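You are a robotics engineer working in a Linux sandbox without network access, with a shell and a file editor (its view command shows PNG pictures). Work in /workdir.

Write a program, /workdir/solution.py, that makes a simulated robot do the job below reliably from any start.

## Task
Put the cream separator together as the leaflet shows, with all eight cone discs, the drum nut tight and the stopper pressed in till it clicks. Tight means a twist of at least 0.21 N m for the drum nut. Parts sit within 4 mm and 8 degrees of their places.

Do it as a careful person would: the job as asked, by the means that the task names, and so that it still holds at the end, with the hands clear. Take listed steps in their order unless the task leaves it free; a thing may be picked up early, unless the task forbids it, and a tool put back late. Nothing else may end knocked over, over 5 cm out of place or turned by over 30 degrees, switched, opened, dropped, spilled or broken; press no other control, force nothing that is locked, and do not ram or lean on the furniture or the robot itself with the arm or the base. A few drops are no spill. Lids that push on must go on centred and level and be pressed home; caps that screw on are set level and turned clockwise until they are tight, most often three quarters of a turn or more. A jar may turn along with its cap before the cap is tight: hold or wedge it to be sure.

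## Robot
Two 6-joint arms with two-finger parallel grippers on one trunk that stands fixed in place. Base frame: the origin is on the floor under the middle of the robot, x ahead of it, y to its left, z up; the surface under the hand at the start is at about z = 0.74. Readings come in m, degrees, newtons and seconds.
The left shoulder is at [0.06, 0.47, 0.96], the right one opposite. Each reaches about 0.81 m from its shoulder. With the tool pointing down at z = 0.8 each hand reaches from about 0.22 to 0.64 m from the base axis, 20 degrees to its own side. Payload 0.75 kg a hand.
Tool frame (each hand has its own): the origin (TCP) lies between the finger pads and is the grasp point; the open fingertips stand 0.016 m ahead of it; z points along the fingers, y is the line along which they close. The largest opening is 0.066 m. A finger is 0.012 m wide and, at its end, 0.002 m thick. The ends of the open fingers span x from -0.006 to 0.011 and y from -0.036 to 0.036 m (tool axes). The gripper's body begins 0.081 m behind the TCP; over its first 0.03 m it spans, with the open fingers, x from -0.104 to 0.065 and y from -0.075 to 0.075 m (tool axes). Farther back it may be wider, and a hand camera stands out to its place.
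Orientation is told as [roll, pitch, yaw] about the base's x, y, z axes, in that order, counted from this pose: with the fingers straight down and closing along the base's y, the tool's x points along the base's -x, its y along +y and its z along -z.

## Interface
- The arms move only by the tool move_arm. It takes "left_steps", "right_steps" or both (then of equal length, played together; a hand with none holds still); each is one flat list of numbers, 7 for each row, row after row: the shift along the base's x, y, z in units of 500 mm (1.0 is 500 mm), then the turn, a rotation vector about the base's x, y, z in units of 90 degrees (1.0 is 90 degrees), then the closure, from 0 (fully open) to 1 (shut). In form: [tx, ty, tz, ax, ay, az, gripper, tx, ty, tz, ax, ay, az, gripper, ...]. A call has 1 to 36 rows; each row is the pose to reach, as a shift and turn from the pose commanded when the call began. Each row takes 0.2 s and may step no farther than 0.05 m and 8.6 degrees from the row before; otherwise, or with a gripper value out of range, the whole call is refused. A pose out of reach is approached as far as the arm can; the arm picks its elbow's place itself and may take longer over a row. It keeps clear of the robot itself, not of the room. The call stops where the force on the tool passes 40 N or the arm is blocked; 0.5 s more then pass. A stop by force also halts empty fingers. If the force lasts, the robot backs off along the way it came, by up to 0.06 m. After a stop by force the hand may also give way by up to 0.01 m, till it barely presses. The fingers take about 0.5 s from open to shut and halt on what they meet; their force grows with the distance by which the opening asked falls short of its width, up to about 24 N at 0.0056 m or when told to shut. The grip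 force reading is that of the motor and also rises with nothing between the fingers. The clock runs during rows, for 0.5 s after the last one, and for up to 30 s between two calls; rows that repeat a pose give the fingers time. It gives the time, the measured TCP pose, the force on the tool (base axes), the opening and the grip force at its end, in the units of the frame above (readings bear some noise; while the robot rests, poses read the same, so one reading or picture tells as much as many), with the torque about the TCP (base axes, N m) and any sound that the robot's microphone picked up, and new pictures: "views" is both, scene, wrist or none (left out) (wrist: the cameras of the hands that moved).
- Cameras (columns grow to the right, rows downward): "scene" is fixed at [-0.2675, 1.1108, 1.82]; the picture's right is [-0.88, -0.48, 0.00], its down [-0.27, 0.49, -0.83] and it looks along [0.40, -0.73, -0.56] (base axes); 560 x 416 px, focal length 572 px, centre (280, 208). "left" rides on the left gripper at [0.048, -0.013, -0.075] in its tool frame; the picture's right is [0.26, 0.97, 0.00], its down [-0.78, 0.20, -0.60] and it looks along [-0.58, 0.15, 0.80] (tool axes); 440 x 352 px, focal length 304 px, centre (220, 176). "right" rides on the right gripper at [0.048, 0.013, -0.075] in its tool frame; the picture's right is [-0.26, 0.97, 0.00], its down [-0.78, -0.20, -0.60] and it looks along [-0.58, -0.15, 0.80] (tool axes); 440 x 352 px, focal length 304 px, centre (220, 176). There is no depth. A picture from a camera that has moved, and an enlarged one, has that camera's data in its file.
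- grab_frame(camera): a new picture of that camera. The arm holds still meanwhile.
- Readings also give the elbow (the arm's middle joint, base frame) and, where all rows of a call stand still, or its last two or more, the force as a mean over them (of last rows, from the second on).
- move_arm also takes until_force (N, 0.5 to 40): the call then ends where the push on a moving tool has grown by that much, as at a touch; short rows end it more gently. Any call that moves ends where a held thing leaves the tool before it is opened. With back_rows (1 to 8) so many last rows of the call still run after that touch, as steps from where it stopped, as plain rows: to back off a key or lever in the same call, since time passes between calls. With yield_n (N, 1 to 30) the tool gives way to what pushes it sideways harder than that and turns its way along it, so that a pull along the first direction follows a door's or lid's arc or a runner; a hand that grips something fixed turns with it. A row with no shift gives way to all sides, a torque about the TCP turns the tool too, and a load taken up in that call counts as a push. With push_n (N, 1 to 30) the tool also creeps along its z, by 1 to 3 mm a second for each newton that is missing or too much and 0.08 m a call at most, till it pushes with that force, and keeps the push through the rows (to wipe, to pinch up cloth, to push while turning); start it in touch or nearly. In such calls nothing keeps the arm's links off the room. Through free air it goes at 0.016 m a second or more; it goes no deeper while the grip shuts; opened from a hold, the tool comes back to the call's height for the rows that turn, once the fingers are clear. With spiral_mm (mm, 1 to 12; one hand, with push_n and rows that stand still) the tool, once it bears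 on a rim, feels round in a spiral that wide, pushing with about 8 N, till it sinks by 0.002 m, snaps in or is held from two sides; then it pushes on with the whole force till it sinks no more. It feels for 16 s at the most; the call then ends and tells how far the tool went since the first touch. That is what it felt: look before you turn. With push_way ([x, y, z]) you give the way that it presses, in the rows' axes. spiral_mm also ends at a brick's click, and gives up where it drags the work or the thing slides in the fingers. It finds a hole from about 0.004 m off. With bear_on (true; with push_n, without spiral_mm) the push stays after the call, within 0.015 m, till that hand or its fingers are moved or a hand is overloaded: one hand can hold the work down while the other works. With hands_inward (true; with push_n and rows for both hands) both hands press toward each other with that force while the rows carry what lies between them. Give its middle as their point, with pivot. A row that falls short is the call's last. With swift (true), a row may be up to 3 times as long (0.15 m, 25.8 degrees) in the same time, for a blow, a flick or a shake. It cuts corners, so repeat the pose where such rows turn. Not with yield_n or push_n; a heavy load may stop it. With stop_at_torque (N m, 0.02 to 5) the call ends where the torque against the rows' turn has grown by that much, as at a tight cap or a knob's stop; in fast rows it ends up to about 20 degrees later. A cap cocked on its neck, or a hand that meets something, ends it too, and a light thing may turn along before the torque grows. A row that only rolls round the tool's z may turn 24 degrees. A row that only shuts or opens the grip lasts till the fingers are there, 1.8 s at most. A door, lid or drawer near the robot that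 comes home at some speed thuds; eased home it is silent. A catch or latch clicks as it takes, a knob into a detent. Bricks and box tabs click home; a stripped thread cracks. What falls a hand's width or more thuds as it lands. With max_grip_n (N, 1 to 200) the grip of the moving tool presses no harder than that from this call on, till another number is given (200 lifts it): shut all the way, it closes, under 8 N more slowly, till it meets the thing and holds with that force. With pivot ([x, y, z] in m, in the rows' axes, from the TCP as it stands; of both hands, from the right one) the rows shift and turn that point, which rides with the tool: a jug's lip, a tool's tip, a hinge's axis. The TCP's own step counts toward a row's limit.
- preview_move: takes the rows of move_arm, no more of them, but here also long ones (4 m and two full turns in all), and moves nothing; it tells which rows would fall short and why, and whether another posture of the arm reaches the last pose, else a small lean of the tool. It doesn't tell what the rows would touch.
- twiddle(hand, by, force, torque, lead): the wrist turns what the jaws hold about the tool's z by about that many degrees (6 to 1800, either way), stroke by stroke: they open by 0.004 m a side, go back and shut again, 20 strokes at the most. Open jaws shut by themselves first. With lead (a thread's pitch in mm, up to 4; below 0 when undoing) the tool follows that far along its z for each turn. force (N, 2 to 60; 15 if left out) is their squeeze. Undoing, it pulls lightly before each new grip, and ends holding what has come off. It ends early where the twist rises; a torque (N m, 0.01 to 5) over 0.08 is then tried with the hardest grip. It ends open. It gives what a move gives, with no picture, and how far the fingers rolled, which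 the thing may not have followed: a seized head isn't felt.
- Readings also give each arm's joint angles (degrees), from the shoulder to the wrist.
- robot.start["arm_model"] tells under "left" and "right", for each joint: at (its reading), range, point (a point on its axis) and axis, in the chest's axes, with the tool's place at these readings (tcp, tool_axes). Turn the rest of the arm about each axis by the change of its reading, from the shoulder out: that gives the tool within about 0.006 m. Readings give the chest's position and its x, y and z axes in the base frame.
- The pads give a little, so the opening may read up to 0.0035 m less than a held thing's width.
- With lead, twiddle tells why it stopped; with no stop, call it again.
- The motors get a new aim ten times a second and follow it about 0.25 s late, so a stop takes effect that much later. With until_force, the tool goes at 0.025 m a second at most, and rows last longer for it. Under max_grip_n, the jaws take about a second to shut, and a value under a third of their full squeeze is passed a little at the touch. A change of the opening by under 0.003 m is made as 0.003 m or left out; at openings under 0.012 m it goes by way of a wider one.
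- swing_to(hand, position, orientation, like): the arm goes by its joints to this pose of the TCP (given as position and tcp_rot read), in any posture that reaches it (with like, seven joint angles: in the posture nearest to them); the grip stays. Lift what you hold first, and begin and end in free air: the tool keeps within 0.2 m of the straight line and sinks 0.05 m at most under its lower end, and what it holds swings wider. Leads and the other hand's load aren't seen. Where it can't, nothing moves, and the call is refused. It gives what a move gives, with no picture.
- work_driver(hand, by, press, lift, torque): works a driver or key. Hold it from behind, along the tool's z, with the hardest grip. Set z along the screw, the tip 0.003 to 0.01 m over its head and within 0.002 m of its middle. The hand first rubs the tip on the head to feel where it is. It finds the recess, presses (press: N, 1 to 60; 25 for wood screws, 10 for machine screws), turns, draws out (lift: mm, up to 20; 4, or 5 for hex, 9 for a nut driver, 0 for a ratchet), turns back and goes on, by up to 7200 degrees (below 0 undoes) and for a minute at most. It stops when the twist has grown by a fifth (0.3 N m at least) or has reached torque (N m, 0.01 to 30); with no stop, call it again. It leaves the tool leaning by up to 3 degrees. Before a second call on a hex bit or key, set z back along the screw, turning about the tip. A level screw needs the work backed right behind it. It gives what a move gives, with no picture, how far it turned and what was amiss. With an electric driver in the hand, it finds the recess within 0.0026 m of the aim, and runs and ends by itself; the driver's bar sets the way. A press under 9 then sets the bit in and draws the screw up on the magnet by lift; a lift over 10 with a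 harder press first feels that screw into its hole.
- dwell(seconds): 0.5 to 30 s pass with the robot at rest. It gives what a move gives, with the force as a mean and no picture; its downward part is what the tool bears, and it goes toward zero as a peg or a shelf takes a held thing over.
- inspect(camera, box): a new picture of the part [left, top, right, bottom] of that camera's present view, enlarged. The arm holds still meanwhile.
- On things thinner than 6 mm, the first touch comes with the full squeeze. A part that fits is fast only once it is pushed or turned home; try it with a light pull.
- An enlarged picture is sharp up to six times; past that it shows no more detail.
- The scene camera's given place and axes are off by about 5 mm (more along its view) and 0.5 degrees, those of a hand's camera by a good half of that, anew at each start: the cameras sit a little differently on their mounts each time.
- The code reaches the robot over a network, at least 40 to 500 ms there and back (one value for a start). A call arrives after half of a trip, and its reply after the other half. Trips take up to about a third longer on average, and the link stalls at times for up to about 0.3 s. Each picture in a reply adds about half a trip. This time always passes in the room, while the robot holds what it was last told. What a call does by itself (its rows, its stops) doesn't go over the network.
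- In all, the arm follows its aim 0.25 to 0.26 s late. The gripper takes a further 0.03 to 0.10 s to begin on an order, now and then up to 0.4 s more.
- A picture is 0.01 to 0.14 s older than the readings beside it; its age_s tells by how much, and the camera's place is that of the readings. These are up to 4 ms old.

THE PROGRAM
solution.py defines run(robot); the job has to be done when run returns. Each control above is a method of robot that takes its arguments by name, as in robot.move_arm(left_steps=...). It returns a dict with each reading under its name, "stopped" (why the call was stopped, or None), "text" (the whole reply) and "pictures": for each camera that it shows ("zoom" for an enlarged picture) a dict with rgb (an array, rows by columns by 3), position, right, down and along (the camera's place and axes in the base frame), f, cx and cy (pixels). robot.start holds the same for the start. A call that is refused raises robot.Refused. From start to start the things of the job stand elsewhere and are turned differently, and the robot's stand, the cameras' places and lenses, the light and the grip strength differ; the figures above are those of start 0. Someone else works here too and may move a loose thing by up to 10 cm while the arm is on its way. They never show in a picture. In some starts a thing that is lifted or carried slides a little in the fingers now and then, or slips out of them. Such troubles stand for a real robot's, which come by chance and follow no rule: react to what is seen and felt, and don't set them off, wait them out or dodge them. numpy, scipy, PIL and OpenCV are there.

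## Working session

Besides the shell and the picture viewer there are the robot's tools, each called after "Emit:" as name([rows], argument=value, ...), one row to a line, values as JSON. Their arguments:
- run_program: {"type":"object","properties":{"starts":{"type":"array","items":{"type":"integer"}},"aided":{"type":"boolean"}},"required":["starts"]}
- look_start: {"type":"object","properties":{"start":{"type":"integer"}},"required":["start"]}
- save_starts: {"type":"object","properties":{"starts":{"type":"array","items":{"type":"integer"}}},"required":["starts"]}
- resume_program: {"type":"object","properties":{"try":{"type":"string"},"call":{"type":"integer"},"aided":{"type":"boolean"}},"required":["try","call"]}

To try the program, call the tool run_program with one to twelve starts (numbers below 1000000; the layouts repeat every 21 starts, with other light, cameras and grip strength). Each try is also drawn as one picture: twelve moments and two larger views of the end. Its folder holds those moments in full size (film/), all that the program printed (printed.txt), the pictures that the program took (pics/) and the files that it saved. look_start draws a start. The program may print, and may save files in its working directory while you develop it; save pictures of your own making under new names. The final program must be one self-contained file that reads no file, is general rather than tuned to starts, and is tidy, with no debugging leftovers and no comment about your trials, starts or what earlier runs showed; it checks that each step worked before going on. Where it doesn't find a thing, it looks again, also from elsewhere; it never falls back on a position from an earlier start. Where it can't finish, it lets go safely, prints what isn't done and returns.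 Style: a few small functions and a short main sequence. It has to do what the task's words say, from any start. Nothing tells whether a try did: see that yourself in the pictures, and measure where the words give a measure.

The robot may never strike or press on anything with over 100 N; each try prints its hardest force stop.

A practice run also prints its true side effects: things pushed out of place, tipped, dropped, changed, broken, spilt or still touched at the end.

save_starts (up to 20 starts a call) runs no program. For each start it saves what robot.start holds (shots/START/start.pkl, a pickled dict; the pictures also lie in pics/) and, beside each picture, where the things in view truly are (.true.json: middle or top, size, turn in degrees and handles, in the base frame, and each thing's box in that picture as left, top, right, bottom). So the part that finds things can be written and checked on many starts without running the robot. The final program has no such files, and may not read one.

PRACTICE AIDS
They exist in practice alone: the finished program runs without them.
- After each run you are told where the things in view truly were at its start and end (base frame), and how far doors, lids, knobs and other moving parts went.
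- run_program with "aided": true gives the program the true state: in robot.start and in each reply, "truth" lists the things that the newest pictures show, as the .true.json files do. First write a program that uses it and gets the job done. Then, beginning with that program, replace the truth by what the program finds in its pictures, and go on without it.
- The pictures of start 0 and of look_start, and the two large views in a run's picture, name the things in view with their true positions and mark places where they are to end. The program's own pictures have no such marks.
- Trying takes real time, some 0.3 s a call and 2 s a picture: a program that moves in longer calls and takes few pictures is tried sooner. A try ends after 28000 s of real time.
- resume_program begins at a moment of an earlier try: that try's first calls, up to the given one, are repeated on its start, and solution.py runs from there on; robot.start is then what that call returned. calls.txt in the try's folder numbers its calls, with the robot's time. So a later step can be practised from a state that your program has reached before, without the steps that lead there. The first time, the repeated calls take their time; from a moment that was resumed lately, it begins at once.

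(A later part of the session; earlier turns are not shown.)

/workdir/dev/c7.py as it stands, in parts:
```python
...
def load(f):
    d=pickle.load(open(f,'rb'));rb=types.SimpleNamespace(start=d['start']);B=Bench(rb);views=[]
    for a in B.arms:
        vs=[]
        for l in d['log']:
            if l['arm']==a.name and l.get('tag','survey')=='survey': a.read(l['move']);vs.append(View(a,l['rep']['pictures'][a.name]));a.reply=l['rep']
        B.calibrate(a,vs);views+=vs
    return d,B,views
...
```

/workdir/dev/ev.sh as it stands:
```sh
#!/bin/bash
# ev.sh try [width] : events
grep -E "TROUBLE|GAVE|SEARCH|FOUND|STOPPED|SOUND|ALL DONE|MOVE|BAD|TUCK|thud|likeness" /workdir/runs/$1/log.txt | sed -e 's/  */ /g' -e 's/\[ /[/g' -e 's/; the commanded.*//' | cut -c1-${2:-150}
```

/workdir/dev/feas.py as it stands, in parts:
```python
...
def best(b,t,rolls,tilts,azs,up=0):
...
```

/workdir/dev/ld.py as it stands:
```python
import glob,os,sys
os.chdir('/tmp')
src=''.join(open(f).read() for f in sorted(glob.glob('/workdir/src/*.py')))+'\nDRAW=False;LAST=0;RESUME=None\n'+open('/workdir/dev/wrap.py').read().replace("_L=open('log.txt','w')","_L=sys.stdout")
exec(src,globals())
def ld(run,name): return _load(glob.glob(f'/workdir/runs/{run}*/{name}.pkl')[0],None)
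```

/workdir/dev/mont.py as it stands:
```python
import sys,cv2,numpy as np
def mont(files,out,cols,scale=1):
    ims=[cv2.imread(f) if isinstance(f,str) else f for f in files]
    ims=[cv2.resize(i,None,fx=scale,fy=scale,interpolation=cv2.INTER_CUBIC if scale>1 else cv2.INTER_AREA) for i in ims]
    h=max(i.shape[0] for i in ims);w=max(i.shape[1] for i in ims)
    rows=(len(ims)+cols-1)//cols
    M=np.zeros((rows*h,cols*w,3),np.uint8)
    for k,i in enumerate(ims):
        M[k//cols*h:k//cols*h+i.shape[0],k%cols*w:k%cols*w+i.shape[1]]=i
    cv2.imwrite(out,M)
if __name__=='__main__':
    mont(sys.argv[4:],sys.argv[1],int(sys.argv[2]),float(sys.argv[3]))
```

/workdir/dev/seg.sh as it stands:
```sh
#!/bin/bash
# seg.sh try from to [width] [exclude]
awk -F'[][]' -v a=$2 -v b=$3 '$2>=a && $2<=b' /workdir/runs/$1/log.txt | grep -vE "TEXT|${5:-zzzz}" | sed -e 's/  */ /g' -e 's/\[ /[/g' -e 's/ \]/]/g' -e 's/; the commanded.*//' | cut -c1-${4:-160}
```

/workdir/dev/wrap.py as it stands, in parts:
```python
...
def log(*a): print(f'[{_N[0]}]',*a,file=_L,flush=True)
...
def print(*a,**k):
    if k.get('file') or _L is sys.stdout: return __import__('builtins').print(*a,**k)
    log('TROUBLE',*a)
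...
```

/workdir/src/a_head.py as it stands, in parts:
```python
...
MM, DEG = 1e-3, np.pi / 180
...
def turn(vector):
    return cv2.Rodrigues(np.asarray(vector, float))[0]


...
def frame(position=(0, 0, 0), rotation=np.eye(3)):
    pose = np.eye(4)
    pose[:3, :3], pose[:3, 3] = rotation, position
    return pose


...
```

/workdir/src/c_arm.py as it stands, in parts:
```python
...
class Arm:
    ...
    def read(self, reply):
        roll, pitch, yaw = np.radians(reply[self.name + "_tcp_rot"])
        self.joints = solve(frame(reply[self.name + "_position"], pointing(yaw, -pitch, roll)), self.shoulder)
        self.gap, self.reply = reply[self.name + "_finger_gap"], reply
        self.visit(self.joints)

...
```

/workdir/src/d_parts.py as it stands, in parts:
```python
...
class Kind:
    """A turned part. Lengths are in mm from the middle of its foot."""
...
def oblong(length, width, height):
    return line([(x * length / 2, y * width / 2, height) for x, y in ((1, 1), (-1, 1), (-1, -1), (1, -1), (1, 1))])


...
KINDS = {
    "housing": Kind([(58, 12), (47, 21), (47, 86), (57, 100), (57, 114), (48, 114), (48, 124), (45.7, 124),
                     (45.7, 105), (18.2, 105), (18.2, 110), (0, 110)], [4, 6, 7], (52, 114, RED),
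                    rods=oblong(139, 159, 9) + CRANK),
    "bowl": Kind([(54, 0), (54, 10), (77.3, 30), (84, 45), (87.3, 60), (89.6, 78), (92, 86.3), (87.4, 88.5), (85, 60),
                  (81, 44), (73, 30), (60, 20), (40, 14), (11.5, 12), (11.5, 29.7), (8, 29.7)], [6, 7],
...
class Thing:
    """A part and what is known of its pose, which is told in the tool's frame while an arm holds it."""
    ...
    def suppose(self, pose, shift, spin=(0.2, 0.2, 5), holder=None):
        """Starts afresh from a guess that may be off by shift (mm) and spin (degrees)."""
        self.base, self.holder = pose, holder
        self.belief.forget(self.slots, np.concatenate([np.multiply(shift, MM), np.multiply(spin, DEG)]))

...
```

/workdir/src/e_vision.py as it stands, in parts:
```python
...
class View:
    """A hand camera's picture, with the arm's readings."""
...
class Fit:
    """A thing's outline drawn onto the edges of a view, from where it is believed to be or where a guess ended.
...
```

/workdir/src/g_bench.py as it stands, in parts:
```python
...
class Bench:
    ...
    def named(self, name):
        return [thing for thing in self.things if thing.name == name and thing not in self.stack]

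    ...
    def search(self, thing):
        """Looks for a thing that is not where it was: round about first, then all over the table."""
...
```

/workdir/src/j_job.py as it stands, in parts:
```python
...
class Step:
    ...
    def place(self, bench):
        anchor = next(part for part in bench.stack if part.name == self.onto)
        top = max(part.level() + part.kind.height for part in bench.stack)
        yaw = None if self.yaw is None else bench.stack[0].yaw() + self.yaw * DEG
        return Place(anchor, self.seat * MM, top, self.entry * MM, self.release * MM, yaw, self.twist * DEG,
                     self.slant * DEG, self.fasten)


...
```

Emit:
run_program(starts=[24,54,57,59], aided=true)

```text
start 24: the program ran to its end; ended at 2660 s after 1515 calls; force stops 0; side effects: none; picture: runs/046_start24/film.png
truly, at the start (base frame, m): drum base middle [0.323, -0.112, 0.787], turned -78.0 degrees; sealing ring middle [0.333, -0.234, 0.754], turned -93.0 degrees; disc carrier middle [0.525, 0.259, 0.769], turned -107.0 degrees; cone disc middle [0.292, 0.261, 0.771], turned -85.0 degrees; cone disc middle [0.299, 0.175, 0.771], turned -85.0 degrees; cone disc middle [0.306, 0.09, 0.771], turned -85.0 degrees; cone disc middle [0.314, 0.004, 0.771], turned -85.0 degrees; cone disc middle [0.377, 0.268, 0.771], turned -85.0 degrees; cone disc middle [0.385, 0.183, 0.771], turned -85.0 degrees; cone disc middle [0.392, 0.097, 0.771], turned -85.0 degrees; cone disc middle [0.399, 0.011, 0.771], turned -85.0 degrees; necked top disc middle [0.637, 0.168, 0.759], turned -81.0 degrees; drum hood middle [0.523, 0.151, 0.777], turned 21.0 degrees; skim milk spout middle [0.322, -0.395, 0.779], turned -91.0 degrees; cream spout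 middle [0.497, -0.309, 0.756], turned 55.0 degrees; float chamber middle [0.47, -0.586, 0.76], turned 156.0 degrees
truly, at the end (base frame, m): skim milk spout middle [0.503, -0.119, 0.893], turned 125.0 degrees; cream spout middle [0.509, -0.17, 0.942], turned -125.0 degrees; float chamber middle [0.525, -0.148, 0.972], turned 132.0 degrees; milk float middle [0.525, -0.148, 0.973], turned 2.0 degrees; milk tank middle [0.525, -0.148, 1.031], turned 171.0 degrees; tank stopper middle [0.525, -0.148, 1.05], turned -134.0 degrees

start 54: the program ran to its end; ended at 2481 s after 1367 calls; force stops 0; side effects: none; picture: runs/046_start54/film.png
truly, at the start (base frame, m): drum base middle [0.307, -0.152, 0.787], turned -101.0 degrees; sealing ring middle [0.372, -0.262, 0.754], turned -94.0 degrees; disc carrier middle [0.611, 0.086, 0.769], turned 126.0 degrees; cone disc middle [0.318, 0.236, 0.771], turned -88.0 degrees; cone disc middle [0.32, 0.15, 0.771], turned -88.0 degrees; cone disc middle [0.323, 0.064, 0.771], turned -88.0 degrees; cone disc middle [0.326, -0.022, 0.771], turned -88.0 degrees; cone disc middle [0.404, 0.238, 0.771], turned -88.0 degrees; cone disc middle [0.406, 0.152, 0.771], turned -88.0 degrees; cone disc middle [0.409, 0.066, 0.771], turned -88.0 degrees; cone disc middle [0.412, -0.02, 0.771], turned -88.0 degrees; necked top disc middle [0.55, -0.043, 0.759], turned -141.0 degrees; drum hood middle [0.524, 0.258, 0.777], turned -7.0 degrees; skim milk spout middle [0.338, -0.447, 0.779], turned -87.0 degrees; cream spout middle [0.494, -0.407, 0.756], turned -74.0 degrees; float chamber middle [0.38, -0.634, 0.76], turned 147.0 degrees
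truly, at the end (base frame, m): drum hood middle [0.524, -0.2, 0.899], turned -164.0 degrees; skim milk spout middle [0.503, -0.169, 0.893], turned 124.0 degrees; cream spout middle [0.507, -0.22, 0.942], turned -126.0 degrees; float chamber middle [0.522, -0.198, 0.972], turned 136.0 degrees; milk tank middle [0.521, -0.198, 1.031], turned 109.0 degrees; tank stopper middle [0.521, -0.198, 1.05], turned -73.0 degrees

start 57: the program ran to its end; ended at 2640 s after 1240 calls; force stops 0; side effects: sep tap on the floor; picture: runs/046_start57/film.png
truly, at the start (base frame, m): drum base middle [0.299, -0.221, 0.787], turned -101.0 degrees; sealing ring middle [0.358, -0.331, 0.754], turned -64.0 degrees; disc carrier middle [0.556, 0.038, 0.769], turned -97.0 degrees; cone disc middle [0.329, 0.171, 0.771], turned -94.0 degrees; cone disc middle [0.324, 0.085, 0.771], turned -94.0 degrees; cone disc middle [0.318, -0.001, 0.771], turned -94.0 degrees; cone disc middle [0.313, -0.086, 0.771], turned -94.0 degrees; cone disc middle [0.415, 0.166, 0.771], turned -94.0 degrees; cone disc middle [0.409, 0.08, 0.771], turned -94.0 degrees; cone disc middle [0.404, -0.006, 0.771], turned -94.0 degrees; cone disc middle [0.399, -0.092, 0.771], turned -94.0 degrees; necked top disc middle [0.538, 0.141, 0.759], turned -71.0 degrees; drum hood middle [0.523, -0.058, 0.777], turned 45.0 degrees; skim milk spout middle [0.316, -0.513, 0.779], turned -95.0 degrees; cream spout middle [0.458, -0.507, 0.756], turned -85.0 degrees; float chamber middle [0.498, -0.792, 0.76], turned 89.0 degrees
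truly, at the end (base frame, m): drum base middle [0.523, -0.3, 0.897], turned -90.0 degrees; drum hood middle [0.523, -0.299, 0.9], turned 110.0 degrees; skim milk spout middle [0.316, -0.513, 0.779], turned -95.0 degrees; cream spout middle [0.458, -0.507, 0.756], turned -85.0 degrees; float chamber middle [0.498, -0.792, 0.76], turned 89.0 degrees; milk float middle [0.337, -0.741, 0.749], turned -36.0 degrees; milk tank middle [0.751, -0.685, 0.785], turned 1.0 degrees; tank stopper middle [0.403, -0.245, 0.01], turned -161.0 degrees; seal rest middle [0.358, -0.331, 0.746], turned 26.0 degrees

start 59: the program ran to its end; ended at 2504 s after 1400 calls; force stops 0; side effects: none; picture: runs/046_start59/film.png
truly, at the start (base frame, m): drum base middle [0.393, -0.16, 0.787], turned -34.0 degrees; sealing ring middle [0.37, -0.283, 0.754], turned -83.0 degrees; disc carrier middle [0.625, 0.035, 0.769], turned -107.0 degrees; cone disc middle [0.304, 0.263, 0.771], turned -87.0 degrees; cone disc middle [0.308, 0.177, 0.771], turned -87.0 degrees; cone disc middle [0.312, 0.091, 0.771], turned -87.0 degrees; cone disc middle [0.316, 0.005, 0.771], turned -87.0 degrees; cone disc middle [0.39, 0.267, 0.771], turned -87.0 degrees; cone disc middle [0.394, 0.181, 0.771], turned -87.0 degrees; cone disc middle [0.398, 0.095, 0.771], turned -87.0 degrees; cone disc middle [0.401, 0.009, 0.771], turned -87.0 degrees; necked top disc middle [0.688, -0.141, 0.759], turned -91.0 degrees; drum hood middle [0.538, 0.197, 0.777], turned -85.0 degrees; skim milk spout middle [0.328, -0.436, 0.779], turned -79.0 degrees; cream spout middle [0.513, -0.416, 0.756], turned -59.0 degrees; float chamber middle [0.402, -0.627, 0.76], turned 28.0 degrees
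truly, at the end (base frame, m): skim milk spout middle [0.503, -0.171, 0.893], turned 126.0 degrees; cream spout middle [0.509, -0.222, 0.942], turned -126.0 degrees; float chamber middle [0.525, -0.2, 0.972], turned 87.0 degrees; milk float middle [0.523, -0.201, 0.973], turned 118.0 degrees; milk tank middle [0.524, -0.201, 1.031], turned -9.0 degrees; tank stopper middle [0.524, -0.201, 1.05], turned -180.0 degrees; seal rest middle [0.369, -0.284, 0.746], turned 7.0 degrees
```

```bash
cd /workdir; for s in 24 54 59; do echo == $s; dev/ev.sh 046_start$s 150 | grep -vE "MOVE cone|MOVED True" | cut -c1-130| tail -n 40 | grep -E "stopper|TROUBLE|SEARCH|FOUND|STOPPED|SOUND|DONE|False|BAD"; done; echo == 57;  dev/ev.sh 046_start57 150 | grep -vE "MOVE cone|MOVED True cone" | head -60
```

```text
== 24
[46] MOVE stopper [0.66, -0.299, 0.744] right cost 39.3 tilt 45 side 1 az 72 0 to mark [0.671, -0.052]
[129] look r free BAD sup 0.25/127 ch [0. 0. 0. 0. 0. 0.] drum nut rel [61.5 113.6 -0.3] lean [-0. -0.1] | 
[131] MOVE stopper [0.657, -0.299, 0.742] right cost 7.4 tilt -48 side 1 az 252 180 to mark [0.618, -0.04]
[1160] STOPPED stopped in row 24 (right hand): the torque grew by the amount asked
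[1172] STOPPED stopped in row 3 (right hand): the torque grew by the amount asked
[1392] MOVE stopper [0.654, -0.3, 0.744] right cost 3.1 tilt -48 side 1 az 252 240 to bowl [0.525, -0.145]
[1504] SOUND snap
[1511] ALL DONE
== 54
[46] MOVE stopper [0.676, -0.379, 0.745] right cost 52.5 tilt 38 side 1 az 324 24 to mark [0.706, -0.177]
[125] MOVE stopper [0.677, -0.382, 0.74] right cost 10.5 tilt 38 side 1 az 324 36 to mark [0.679, -0.138]
[985] STOPPED stopped in row 22 (right hand): the torque grew by the amount asked
[993] STOPPED stopped in row 4 (right hand): the torque grew by the amount asked
[1248] MOVE stopper [0.674, -0.383, 0.74] right cost 3.1 tilt -48 side 1 az 240 252 to bowl [0.526, -0.206]
[1356] SOUND snap
[1363] ALL DONE
== 59
[46] MOVE stopper [0.718, -0.375, 0.745] right cost 52.8 tilt 45 side 1 az 336 36 to mark [0.71, -0.162]
[182] MOVE stopper [0.72, -0.373, 0.741] right cost 10.4 tilt 45 side 1 az 336 36 to mark [0.686, -0.119]
[1100] STOPPED stopped in row 17 (right hand): the torque grew by the amount asked
[1112] STOPPED stopped in row 6 (right hand): the torque grew by the amount asked
[1337] MOVE stopper [0.719, -0.374, 0.741] right cost 3.1 tilt -48 side 1 az 228 168 to bowl [0.529, -0.2]
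[1389] SOUND snap
[1396] ALL DONE
== 57
[46] MOVE stopper [0.668, -0.417, 0.744] right cost 30.3 tilt 10 side 1 az 0 12 to mark [0.694, -0.346]
[214] SOUND thud
[214] TEXT heard: thud
[218] look r free BAD sup 0.06/260 ch [0. 0. 0. 0. 0. 0.] stopper rel [142.2 -108.8 4.7] lean [0. 0.] | 
[220] look r free BAD sup 0.04/274 ch [0. 0. 0. 0. 0. 0.] stopper rel [142.3 -108.8 4.7] lean [0. 0.] | 
[222] look r free BAD sup 0.10/259 ch [0. 0. 0. 0. 0. 0.] stopper rel [142.8 -108.8 4.7] lean [0. 0.] | 
[222] SEARCH stopper [0.668, -0.416, 0.745]
[230] likeness [0.689, -0.328, 0.746] 86 0.47 False
[230] likeness [0.692, -0.325, 0.746] 91 0.45 True
[230] likeness [0.496, -0.385, 0.746] 86 0.32 False
[230] likeness [0.493, -0.386, 0.75] 89 0.34 True
[230] likeness [0.696, -0.345, 0.746] 86 0.27 False
[230] likeness [0.493, -0.37, 0.746] 86 0.35 True
[230] likeness [0.477, -0.376, 0.746] 86 0.29 False
[232] FOUND stopper [0.689, -0.325, 0.744]
[232] MOVED True stopper rel [163.9 -17.9 4.1] lean [-48.6 -30.1] yaw -150 aside 21.6 over 4.0
[234] MOVE float [0.731, -0.242, 0.74] right cost 8.4 tilt 38 side 1 az 12 72 to mark [0.34, -0.75]
[269] MOVED True float rel [-185.3 -442.2 -3.1] lean [-1.2 -1.2] yaw 58 aside 0.8 over -2.3
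[269] MOVE drum base [0.299, -0.227, 0.74] right cost 0.3 tilt 0 side 1 az 60 72 to housing [0.525, -0.307]
[304] MOVED True drum base rel [0.3 -0.6 112.9] lean [-0.3 -0.7] yaw 10 aside 0.6 over 3.1
[304] MOVE sealing ring [0.36, -0.338, 0.752] right cost 2.5 tilt 10 side 1 az 0 300 to drum base [0.525, -0.308]
[350] MOVED True sealing ring rel [2. -0. 121.4] lean [-6. -0.9] yaw -59 aside 1.8 over 7.1
[363] MOVE disc carrier [0.556, 0.033, 0.74] right cost 6.5 tilt 38 side 1 az 36 288 to drum base [0.524, -0.307]
[408] MOVED True disc carrier rel [-0.3 0.6 119.8] lean [-0.3 0.9] yaw -109 aside 0.8 over 2.3
[693] look r free BAD sup 0.28/572 ch [-0. -0. 0. 0. 0. -0.] cone disc rel [-0.3 0.2 141.6] lean [0.7 -1.4] | carr:0.40/520/8
[693] TROUBLE the cone disc is not where it was
[698] MOVED False cone disc rel [0.4 -0.7 141. ] lean [0.5 -0.8] yaw -172 aside 0.8 over 3.5
[866] MOVE necked disc [0.538, 0.136, 0.739] left cost 4.5 tilt 10 side 1 az 336 312 to mark [0.48, 0.03]
[903] MOVED True necked disc rel [-43.1 336.7 0.5] lean [0.2 0.1] yaw -24 aside 1.3 over 0.6
[903] MOVE necked disc [0.481, 0.03, 0.74] right cost 2.0 tilt -20 side 1 az 216 132 to drum base [0.524, -0.306]
[908] look r free BAD sup 0.04/773 ch [0. 0. 0. 0. 0. 0.] necked disc rel [-43.1 336.7 0.5] lean [0.2 0.1] | peg:0.34/446/3
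[908] TROUBLE the necked disc is not where it was
[915] look l free BAD sup 0.06/575 ch [0. 0. 0. 0. 0. 0.] necked disc rel [-43.1 336.7 0.5] lean [0. 0.] | peg:0.46/355/12
[917] look l free BAD sup 0.05/567 ch [0. 0. 0. 0. 0. 0.] necked disc rel [-43.1 336.7 0.5] lean [0. 0.] | peg:0.44/127/0 peg:0.22/214/9 stop:0.43/158
[919] look l free BAD sup 0.05/566 ch [0. 0. 0. 0. 0. 0.] necked disc rel [-43.1 336.7 0.5] lean [0. 0.] | peg:0.34/187/1
[919] SEARCH necked disc [0.481, 0.03, 0.74]
[927] likeness [0.572, 0.021, 0.74] 0 0.77 False
[927] likeness [0.57, 0.022, 0.74] 1 0.68 True
[927] likeness [0.57, 0.02, 0.74] 2 0.68 True
[927] likeness [0.57, 0.018, 0.731] 22 0.35 True
[927] likeness [0.571, 0.02, 0.738] 4 0.64 True
[927] likeness [0.564, 0.025, 0.752] 0 0.55 False
[927] likeness [0.57, 0.022, 0.741] 1 0.68 True
[927] likeness [0.554, 0.017, 0.756] 4 0.39 True
[927] likeness [0.57, 0.022, 0.741] 1 0.68 True
[927] likeness [0.571, 0.021, 0.743] 1 0.68 True
[929] FOUND necked disc [0.572, 0.022, 0.74]
[929] MOVED False necked disc rel [47.2 328.6 0.1] lean [0.1 -0. ] yaw -0 aside 331.6 over -153.8
[929] MOVE necked disc [0.572, 0.022, 0.74] left cost 5.8 tilt 30 side 1 az 312 252 to mark [0.48, 0.03]
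[970] MOVED True necked disc rel [-44.6 336.1 0.1] lean [-0.1 -0.1] yaw -62 aside 0.5 over 0.2
[970] MOVE necked disc [0.48, 0.03, 0.74] right cost 2.0 tilt -20 side 1 az 216 132 to drum base [0.524, -0.306]
[1011] MOVED True necked disc rel [0.8 0.7 153.8] lean [-0.1 -1. ] yaw -147 aside 1.0 over 0.3
[1011] MOVE drum hood [0.524, -0.064, 0.739] right cost 1.0 tilt 20 side 1 az 24 84 to drum base [0.524, -0.306]
[1084] MOVED True drum hood rel [0.6 1. 122. ] lean [0.4 -0.6] yaw 59 aside 1.1 over 0.4
[1084] MOVE stopper [0.688, -0.324, 0.745] right cost 21.5 tilt -48 side 1 az 0 252 to mark [0.668, -0.298]
[1115] TROUBLE the right arm does not get there
[1121] SOUND thud
[1121] TEXT heard: thud
[1122] SOUND thud, thud
[1122] TEXT right hand out of reach, approached as far as the arm can: row 2 (row 2: joint 5 at its end (1 is at the shoulder); short by 0.011 m and 0
```

```bash
cd /workdir; dev/seg.sh 046_start57 46 110 170 | head -60; dev/seg.sh 046_start57 195 217 170; python3 dev/mont.py /tmp/m.png 3 0.6 $(ls runs/046_start57/look_00{4,5,6}*.jpg runs/046_start57/look_02{1,2,3}*.jpg | head -9)
```

```text
[46] housing [0.5253, -0.3076, 0.74] 1
[46] bowl [0.7518, -0.6926, 0.7395] -1
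[46] skim milk spout [0.3207, -0.4846, 0.7397] -95
[46] cream spout [0.4582, -0.4889, 0.7393] -85
[46] float chamber [0.4998, -0.8, 0.7391] 0
[46] drum base [0.2992, -0.2267, 0.7401] 0
[46] drum hood [0.5232, -0.0637, 0.7399] 0
[46] sealing ring [0.3598, -0.3383, 0.7518] 0
[46] bar [0.3596, -0.3379, 0.7401] 27
[46] disc carrier [0.5565, 0.0333, 0.7399] 0
[46] necked disc [0.5373, 0.1368, 0.7395] 0
[46] cone disc [0.4137, 0.1607, 0.7621] 0
[46] peg [0.4146, 0.1612, 0.74] 0
[46] cone disc [0.3179, -0.0063, 0.7626] 0
[46] peg [0.3185, -0.0061, 0.74] 0
[46] cone disc [0.3125, -0.0919, 0.7626] 0
[46] peg [0.3129, -0.0917, 0.74] 0
[46] cone disc [0.3226, 0.0794, 0.7622] 0
[46] peg [0.3231, 0.0796, 0.74] 0
[46] cone disc [0.4036, -0.0118, 0.7628] 0
[46] peg [0.404, -0.0118, 0.74] 0
[46] cone disc [0.3985, -0.0976, 0.7627] 0
[46] peg [0.3989, -0.0977, 0.74] 0
[46] cone disc [0.4087, 0.0745, 0.7625] 0
[46] peg [0.4089, 0.0745, 0.74] 0
[46] cone disc [0.3279, 0.1656, 0.7621] 0
[46] peg [0.328, 0.1656, 0.74] 0
[46] float [0.7302, -0.2427, 0.74] 0
[46] stopper [0.6676, -0.4166, 0.7444] 0
[46] block [0.6676, -0.4166, 0.74] 0
[46] drum nut [0.6842, -0.316, 0.7399] 0
[46] CHECKPOINT 0 151s
[46] STEP 0 drum base
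[46] MOVE stopper [0.668, -0.417, 0.744] right cost 30.3 tilt 10 side 1 az 0 12 to mark [0.694, -0.346]
[47] grip 66.0 -> 65.9 0.0 moved [-2.9 -0.1 -0.5]
[49] go right [5. 54. 38. 2. 78. 10.] err [1.1 -1.6 3.] 3.0s
[50] look r free sup 0.84/320 ch [-0.3 0. -0.8 0.2 0.1 -1.6] stopper rel [142. -109. 3.5] lean [0.1 -0.1] | 
[51] straight to z 124.5 err [-0.8 -0. 0.5] F [-4.9, -0.6, 2.0] gap 39.0 
[51] settle [-0.8 -0.1 0.5] -> [-0.8 -0.1 0.5] rot [-0.1 0.1 0.3] calls 0 F [-4.9, -0.6, 2.0]
[52] straight to z 106.5 err [-0.2 1.5 -1.] F [4.2, 0.3, 2.8] gap 39.0 
[56] settle [-0.2 1.6 -1.] -> [0.7 0.7 0.5] rot [0.1 -0.2 0.2] calls 4 F [24.4, 1.7, -2.2]
[57] look r free sup 0.79/344 ch [0.2 -0.5 -0.1 -0.1 -0.2 1.6] stopper rel [142.2 -109.4 3.5] lean [-0.2 -0.1] | 
[62] settle [0.5 1. 0.6] -> [2.3 0. 1.1] rot [-0.1 -0.5 -0.] calls 5 F [16.1, 1.3, 0.0]
[63] grip 0.0 -> 22.2 28.1 moved [-0.2 0.5 -0.2]
[65] go right [10. 46. 56. 4. 55. 3.] err [-2.6 0.3 -0.] 1.3s
[66] straight to z 122.1 err [0.1 -1.2 -0.6] F [2.1, -0.2, 2.7] gap 22.2 foot 19.0
[67] settle [0.3 -1.8 0.] -> [-0.7 -0.1 -1.7] rot [0.1 0.1 -0.1] calls 1 F [3.7, 0.6, 3.0]
[68] straight to z 114.4 err [-0.1 0.4 -0.2] F [-2.3, 0.2, 2.0] gap 22.2 foot 11.8
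[73] settle [-0.2 0.5 5.8] -> [2.7 0.2 3.5] rot [0.1 -0.5 -0.6] calls 5 F [-11.2, -2.2, 0.9]
[74] straight to z 108.4 err [0.3 -3.8 1.] F [-1.1, -1.1, -3.7] gap 22.0 foot 6.9
[75] straight to z 108.4 err [-0.1 4.8 2.1] F [12.7, 4.9, -2.1] gap 22.0 foot 8.2
[76] straight to z 135.8 err [-0.6 2.9 -4.4] F [0.8, 1.4, -6.8] gap 22.0 foot 29.0
[78] go right [5. 54. 34. 2. 81. 10.] err [-0.7 2. 4.] 1.9s
[79] straight to z 144.9 err [-1.2 0.7 -3.1] F [-8.3, 0.0, 1.1] gap 22.0 foot 37.9
[85] settle [-1.6 0.8 -0.1] -> [-0.8 -0.5 -4.8] rot [-0. 0.3 1.] calls 6 F [25.7, 2.5, -1.2]
[87] settle [-0.8 -0.5 0.] -> [2.8 -0.2 4.6] rot [0.2 -0.4 -0.7] calls 2 F [8.1, 1.4, -0.9]
[88] straight to z 129.7 err [2. -1. 7.3] F [21.2, 2.5, 4.7] gap 22.2 foot 33.1
[90] settle [3.5 -0.8 0.] -> [0.7 0.1 0.9] rot [0.3 -0.3 0.1] calls 2 F [-4.6, -0.3, -0.3]
[91] straight to z 125.8 err [4.7 0.1 10.7] F [-11.4, -1.2, 9.5] gap 22.2 foot 32.6
[93] straight to z 143.7 err [-2.5 -0.9 -9.2] F [-15.5, -1.6, -0.6] gap 22.2 foot 30.8
[199] settle [-6.1 -3.3 -3.9] -> [-0.4 -0. 0.] rot [0.8 0.2 0.1] calls 6 F [-11.3, -1.0, -3.0]
[199] settle [-0.4 -0. 0.] -> [-0.4 -0. 0.] rot [0.8 0.2 0.1] calls 0 F [-11.3, -1.0, -3.0]
[200] straight to z 124.9 err [1.4 -2.5 6.9] F [18.0, -0.2, 5.8] gap 22.4 foot 27.9
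[202] settle [2. -2.1 0.] -> [1.2 -1.8 -0.1] rot [0. -0.5 -0.3] calls 2 F [15.4, -0.6, 3.7]
[203] straight to z 124.9 err [-0.7 -1.1 6.1] F [-18.1, -3.2, 7.5] gap 22.4 foot 27.1
[205] straight to z 138.0 err [-3.6 -0.4 -8.] F [-20.2, -1.7, 0.9] gap 22.4 foot 26.3
[209] settle [-0.6 -0.8 -4.9] -> [0.1 0. -0.7] rot [-0.1 1.6 0.3] calls 4 F [-12.4, -0.8, 0.5]
[209] settle [0.1 0. 0.] -> [0.1 0. 0.] rot [-0.1 1.6 0.3] calls 0 F [-12.4, -0.8, 0.5]
[210] straight to z 124.9 err [0.1 -0. 4.2] F [15.6, 0.5, 7.6] gap 22.4 foot 25.2
[210] settle [0.4 -0.1 0.] -> [0.4 -0.1 0.] rot [-0. -0.1 0.1] calls 0 F [15.6, 0.5, 7.6]
[211] straight to z 124.9 err [0.5 -0. 3.7] F [-10.2, -1.0, 14.9] gap 22.4 foot 24.7
[214] SOUND thud
[214] grip 32.4 -> 32.5 0.1 moved [-3.8 -0.7 -16.6]
[216] grip 66.0 -> 65.9 0.1 moved [0.4 0.1 0.4]
[217] go right [5. 37. 65. 2. 68. 10.] err [-1. 0.5 -1.7] 0.6sls: cannot access 'runs/046_start57/look_004*.jpg': No such file or directory
ls: cannot access 'runs/046_start57/look_006*.jpg': No such file or directory
```

```bash
cd /workdir; cat > dev/st.py <<'EOF'
import re,glob,numpy as np
rows=[]
for f in glob.glob('/workdir/runs/04[0-9]_*/log.txt'):
    q=None
    for l in open(f):
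        m=re.search(r'go (\w+) \[([^\]]*)\]',l)
        if m: q=np.array(m[2].split(),float)
        m=re.search(r'straight to z \S+ err \[([^\]]*)\]',l)
        if m and q is not None: rows.append([0,*q,*map(float,m[1].split()),0])
        m=re.search(r'settle \[[^\]]*\] -> \[([^\]]*)\].*calls (\d+)',l)
        if m and q is not None: rows.append([1,*q,*map(float,m[1].split()),int(m[2])])
R=np.array(rows)
for k,name,edges in ((3,'q3',[30,36,40,44,48,54,60,70,90,170]),(5,'q5',[10,20,25,30,40,60,90,120]),(2,'q2',[-90,0,30,50,58,62,70])):
    for a,b in zip(edges,edges[1:]):
        s=R[(R[:,k]>=a)&(R[:,k]<b)];A,B=s[s[:,0]==0],s[s[:,0]==1]
        if len(A)>3: print(name,a,b,len(A),'straight lat',np.percentile(np.hypot(A[:,7],A[:,8]),[50,90]).round(1),'settle lat',np.percentile(np.hypot(B[:,7],B[:,8]),[50,90]).round(1),'z',np.percentile(abs(B[:,9]),[50,90]).round(1),'calls',B[:,10].mean().round(1))
EOF
python3 dev/st.py; dev/seg.sh 046_start57 1084 1130 150 | head -50
```

```text
q3 30 36 60 straight lat [1.9 5.1] settle lat [0.7 2.2] z [0.4 3.6] calls 2.6
q3 36 40 160 straight lat [1.3 2.5] settle lat [0.7 1.6] z [0.6 2.6] calls 1.9
q3 40 44 281 straight lat [1.2 2.7] settle lat [0.6 1.6] z [0.5 2.3] calls 1.8
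q3 44 48 272 straight lat [1.2 2.9] settle lat [0.6 1.6] z [0.5 2.6] calls 1.7
q3 48 54 405 straight lat [1.4 3.1] settle lat [0.7 1.8] z [0.5 2.6] calls 2.1
q3 54 60 367 straight lat [1.4 3.1] settle lat [0.6 1.7] z [0.4 2.6] calls 1.9
q3 60 70 532 straight lat [1.1 2.8] settle lat [0.6 1.6] z [0.5 2.5] calls 1.7
q3 70 90 379 straight lat [1.  2.4] settle lat [0.6 1.2] z [0.5 2.1] calls 1.5
q3 90 170 334 straight lat [1.1 2.1] settle lat [0.6 1. ] z [0.4 1.5] calls 1.2
q5 10 20 10 straight lat [2.2 3.9] settle lat [0.6 1.3] z [0.5 2.3] calls 2.9
q5 20 25 13 straight lat [1.3 2.5] settle lat [0.9 1.4] z [0.3 1.4] calls 1.9
q5 25 30 40 straight lat [1.4 4.1] settle lat [0.7 1.8] z [0.8 2.2] calls 2.1
q5 30 40 154 straight lat [1.4 3.5] settle lat [0.7 1.7] z [0.4 1.9] calls 1.9
q5 40 60 850 straight lat [1.4 3.2] settle lat [0.7 1.6] z [0.5 2.1] calls 1.9
q5 60 90 1249 straight lat [1.1 2.6] settle lat [0.6 1.5] z [0.5 2.5] calls 1.7
q5 90 120 479 straight lat [1. 2.] settle lat [0.6 1.4] z [0.4 2.2] calls 1.5
q2 0 30 819 straight lat [1.  2.1] settle lat [0.6 1.2] z [0.4 2. ] calls 1.3
q2 30 50 1401 straight lat [1.1 2.6] settle lat [0.6 1.5] z [0.5 2.4] calls 1.7
q2 50 58 422 straight lat [1.9 4. ] settle lat [0.8 2. ] z [0.5 2.6] calls 2.6
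q2 58 62 117 straight lat [1.7 3.6] settle lat [0.7 1.5] z [0.6 2.1] calls 2.7
q2 62 70 36 straight lat [2.1 3.6] settle lat [0.8 1.8] z [0.6 3. ] calls 2.7
[1084] look r free sup 0.69/574 ch [0.5 1. 0. 0.6 0.4 0.] drum hood rel [0.6 1. 122.] lean [0.4 -0.6] | base:0.47/483/0 nut:0.42/167/1 stop:0.49/111/2
[1084] truth [0.523, -0.299, 0.9] [0.862, 0.937] yaw 110.0 tilt 0 est [0.5251, -0.3058, 0.8995] 59
[1084] MOVED True drum hood rel [0.6 1. 122.] lean [0.4 -0.6] yaw 59 aside 1.1 over 0.4
[1084] CHECKPOINT 13 1512s
[1084] STEP 13 drum nut
[1084] MOVE stopper [0.688, -0.324, 0.745] right cost 21.5 tilt -48 side 1 az 0 252 to mark [0.668, -0.298]
[1085] grip 66.0 -> 65.9 0.0 moved [-1.4 -2. 1.8]
[1087] go right [-5. 45. 86. 67. 49. -63.] err [1.2 -0.9 -0.1] 3.2s
[1088] look r free sup 0.63/410 ch [0.8 2. -0.5 -0.2 0.2 0.9] stopper rel [164.9 -15.7 4.3] lean [-48. -31.] | nut:0.32/231/1
[1089] straight to z 43.7 err [1.1 0.3 2.] F [-8.4, 0.3, 4.3] gap 39.0 
[1090] settle [1.2 0.3 2.] -> [0.5 0.6 0.3] rot [0.1 0.3 -0.1] calls 1 F [-9.6, 0.2, 5.2]
[1091] straight to z 25.7 err [1.7 1.3 3.2] F [-4.4, 0.9, 5.1] gap 39.0 
[1095] settle [1.8 1.3 3.2] -> [0.5 0.8 1.] rot [-0.5 -0.1 0.8] calls 4 F [0.4, 1.4, 5.0]
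[1096] look r free sup 0.67/370 ch [0. 0.7 0.4 -0.1 0.2 -1.1] stopper rel [164.9 -15. 4.6] lean [-48.6 -30.] | 
[1101] settle [1.2 -1. 1.7] -> [0.8 -1.6 0.8] rot [0.2 -0.1 2.3] calls 5 F [4.4, -4.1, 9.6]
[1102] grip 0.0 -> 22.2 28.3 moved [-1.4 0.3 -2.9]
[1105] go right [6. 55. 45. 39. 66. 107.] err [1.6 0.1 2.6] 5.7s
[1106] straight to z 118.8 err [-0.1 0.7 -1.3] F [0.2, -0.1, 2.8] gap 22.0 foot 18.3
[1106] settle [0.1 0.7 0.] -> [0.1 0.7 0.] rot [0. -0.1 0.1] calls 0 F [0.2, -0.1, 2.8]
[1107] straight to z 111.1 err [-0.9 1.4 0.7] F [-2.9, 0.8, 3.5] gap 22.0 foot 12.7
[1108] settle [-1. 1.8 6.7] -> [-0. 0.6 -0.] rot [0. 0.1 -0.1] calls 1 F [-1.1, -0.2, 2.9]
[1109] straight to z 105.1 err [2.2 -2.3 -1.5] F [-19.7, -4.3, 2.1] gap 22.0 foot 4.4
[1110] straight to z 105.1 err [-2.5 4.4 -1.2] F [-18.8, -2.8, 0.2] gap 22.0 foot 4.9
[1111] straight to z 132.5 err [-0.6 0.9 -3.2] F [14.8, 3.8, -4.5] gap 22.0 foot 30.2
[1115] TROUBLE the right arm does not get there
[1121] SOUND thud
[1121] grip 32.0 -> 32.1 0.1 moved [0.5 -0.7 -0.5]
[1122] SOUND thud, thud
[1123] grip 66.0 -> 65.9 0.1 moved [0.2 0.1 -0.2]
[1124] go right [38. 35. 68. -7. 93. -28.] err [3.1 0.1 5.5] 0.8s
[1125] look r free BAD sup 0.13/192 ch [0. 0. 0. 0. 0. 0.] stopper rel [-84.5 94. 0.] lean [0. 0.] | 
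[1126] go right [29. 20. 92. 3. 68. -61.] err [-1.3 2.3 -7.7] 0.8s
[1127] look r free BAD sup 0.01/316 ch [0. 0. 0. 0. 0. 0.] stopper rel [-84.5 94. 0.] lean [0. 0.] | peg:0.38/206/0 peg:0.48/198/2
[1128] go right [30. 10. 110. 7. 51. -14.] err [-0.1 -1. 0.4] 1.5s
[1129] look r free BAD sup 0.07/318 ch [0. 0. 0. 0. 0. 0.] stopper rel [-84.5 94. 0.] lean [0. 0.] | 
[1129] SEARCH stopper [0.44, -0.212, 0.74]
[1130] go right [29. -2. 120. 7. 52. -16.] err [1.9 0.1 -0.7] 0.7s
```

```bash
cd /workdir; ls runs/046_start57/look_0[02][0125]*.jpg | head -30; python3 dev/mont.py /tmp/m.png 3 0.6 runs/046_start57/look_0050.jpg runs/046_start57/look_0057.jpg runs/046_start57/look_0218.jpg runs/046_start57/look_0220.jpg runs/046_start57/look_0222.jpg runs/046_start57/look_0232.jpg; ls runs/043_start12/look_0[12]*.jpg | head -40 | tr '\n' ' ' | sed 's#runs/043_start12/##g'
```

```text
runs/046_start57/look_0050.jpg
runs/046_start57/look_0057.jpg
runs/046_start57/look_0218.jpg
runs/046_start57/look_0220.jpg
runs/046_start57/look_0222.jpg
runs/046_start57/look_0252.jpg
runs/046_start57/look_0254.jpg
look_0120.jpg look_0122.jpg look_0125.jpg look_0131.jpg look_0182.jpg look_0184.jpg look_0187.jpg look_0190.jpg look_0193.jpg look_0195.jpg look_0209.jpg look_0211.jpg look_0213.jpg look_0225.jpg look_0227.jpg look_0241.jpg look_0243.jpg look_0257.jpg look_0259.jpg look_0269.jpg look_0271.jpg look_0283.jpg look_0285.jpg 
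```

View /tmp/m.png

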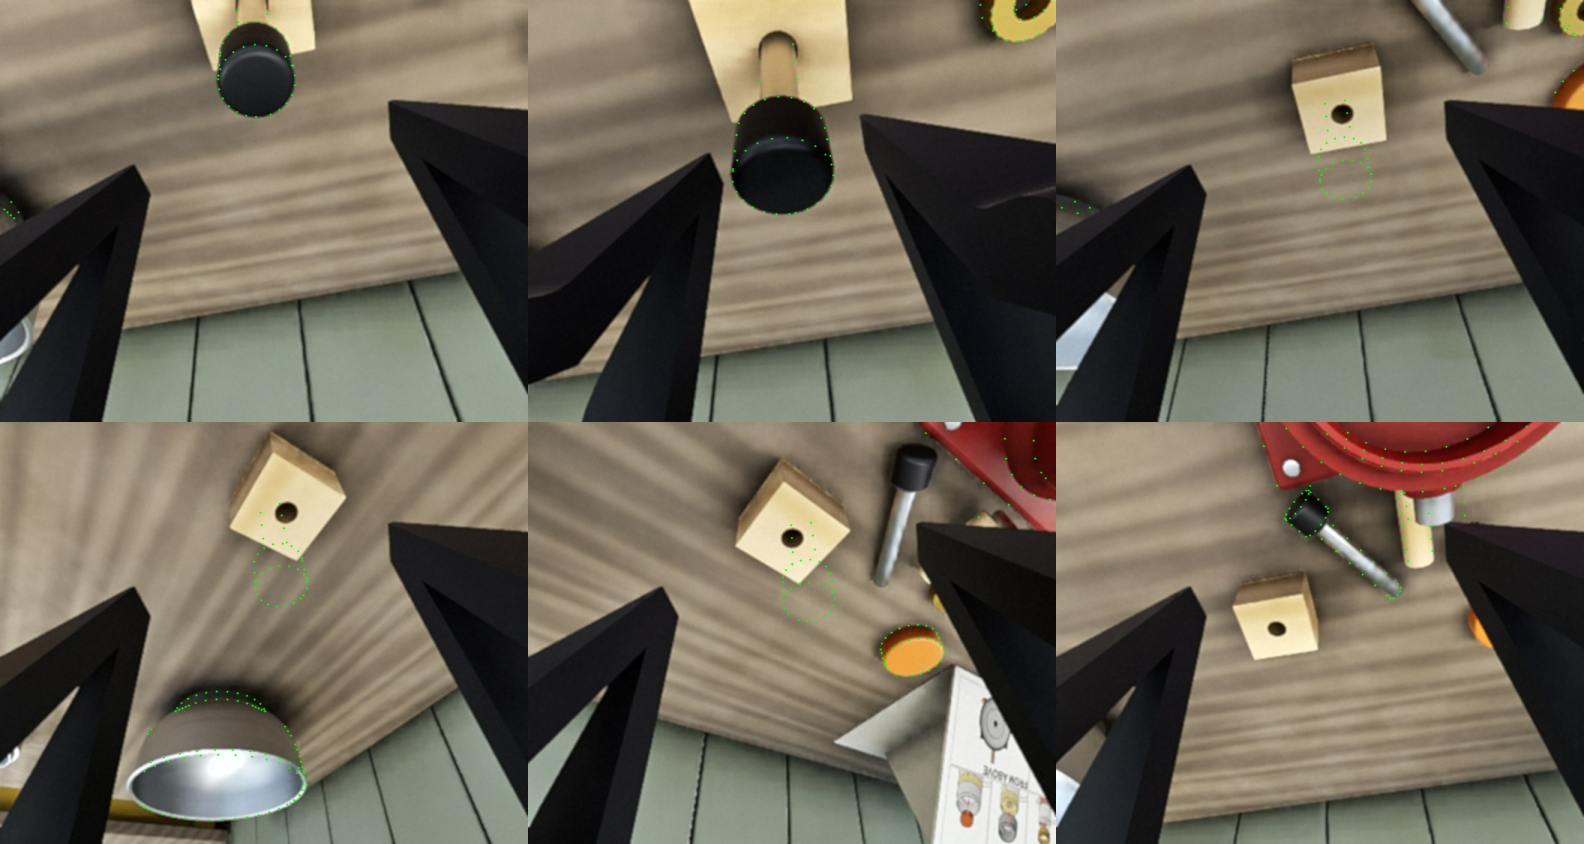

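```bash
cd /workdir; python3 - <<'EOF'
import json,glob
names={}
for f in glob.glob('shots/*/pics/*.true.json')+glob.glob('shots/*/*.true.json'):
    d=json.load(open(f))
    for t in (d['things'] if isinstance(d,dict) and 'things' in d else d):
        names.setdefault(t['name'],t)
for n,t in names.items(): print(n,t.get('size'))
EOF
cat > /tmp/t.py <<'EOF'
exec(open('/workdir/dev/ld.py').read())
for tag in ('v_0218','v_0220','v_0222','v_0057'):
    b,arm,pic,thing,a=ld('046_start57',tag)[:5];v=View(arm,pic)
    old=b.named('block')[0];best=[]
    for size in (46,47,48,49,50,51,52):
      for h in (32,34,36):
        KINDS['block']=Kind([(6.8,h-1),(6.8,h)],[1],rods=oblong(size,size,h))
        t=Thing('block',np.eye(4),b.belief);t.rods=t.kind.rods;r=[]
        for yaw in range(0,90,6):
            t.suppose(frame(old.place(),turn(yaw*DEG*Z)),(1,1,.3),(.2,.2,4));f=Fit(v,t,[x for x in b.things if x.name=='stopper' and tag=='v_0057']);r.append((f.support-0.005*f.surprise,f.support,f.surprise,yaw,f.change*[1e3,1e3,1e3,57,57,57]))
        best.append((max(r,key=lambda x:x[0]),size,h))
    for x in sorted(best,key=lambda x:-x[0][0])[:3]: print(tag,x[1:],np.round(x[0][1:4],2).tolist(),x[0][4].round(1))
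EOF
python3 /tmp/t.py
```

```text
drum base [0.078, 0.078, 0.095]
sealing ring [0.07, 0.07, 0.004]
disc carrier [0.058, 0.058, 0.058]
cone disc [0.058, 0.057, 0.018]
necked top disc [0.058, 0.057, 0.038]
drum hood [0.069, 0.069, 0.075]
skim milk spout [0.18, 0.108, 0.079]
cream spout [0.161, 0.108, 0.033]
float chamber [0.108, 0.108, 0.041]
milk float [0.055, 0.055, 0.018]
v_0218 (49, 36) [0.81, 23.05, 84.0] [ 6.9  2.7  3.   0.1 -0.2  2.6]
v_0218 (50, 34) [0.83, 31.67, 84.0] [ 8.7  2.6  1.8  0.1 -0.   2.5]
v_0218 (49, 34) [0.81, 29.25, 84.0] [ 7.5  2.6  4.2  0.1 -0.4  2.6]
v_0220 (50, 34) [0.83, 36.58, 84.0] [ 9.3  3.2  1.2  0.2 -0.3  2.5]
v_0220 (50, 32) [0.84, 37.97, 84.0] [ 9.5  2.9  2.6  0.1 -0.4  2.5]
v_0220 (49, 36) [0.8, 32.29, 84.0] [ 8.2  4.5  2.4  0.1 -0.4  2.5]
v_0222 (49, 36) [0.8, 22.07, 84.0] [ 7.4 -0.1  2.4  0.1 -0.3  2.3]
v_0222 (50, 34) [0.81, 30.24, 0.0] [ 8.8  1.   1.4 -0.  -0.2 -3.7]
v_0222 (49, 34) [0.8, 27.76, 84.0] [ 7.8  0.2  3.8  0.2 -0.5  2.4]
v_0057 (50, 36) [0.85, 1.26, 84.0] [-1.4  0.3 -0.1  0.  -0.   2.1]
v_0057 (50, 34) [0.85, 4.86, 84.0] [-1.1  0.3  1.6 -0.  -0.1  2.1]
v_0057 (49, 36) [0.86, 7.42, 84.0] [-1.9  0.4  1.8 -0.  -0.1  2.1]
```

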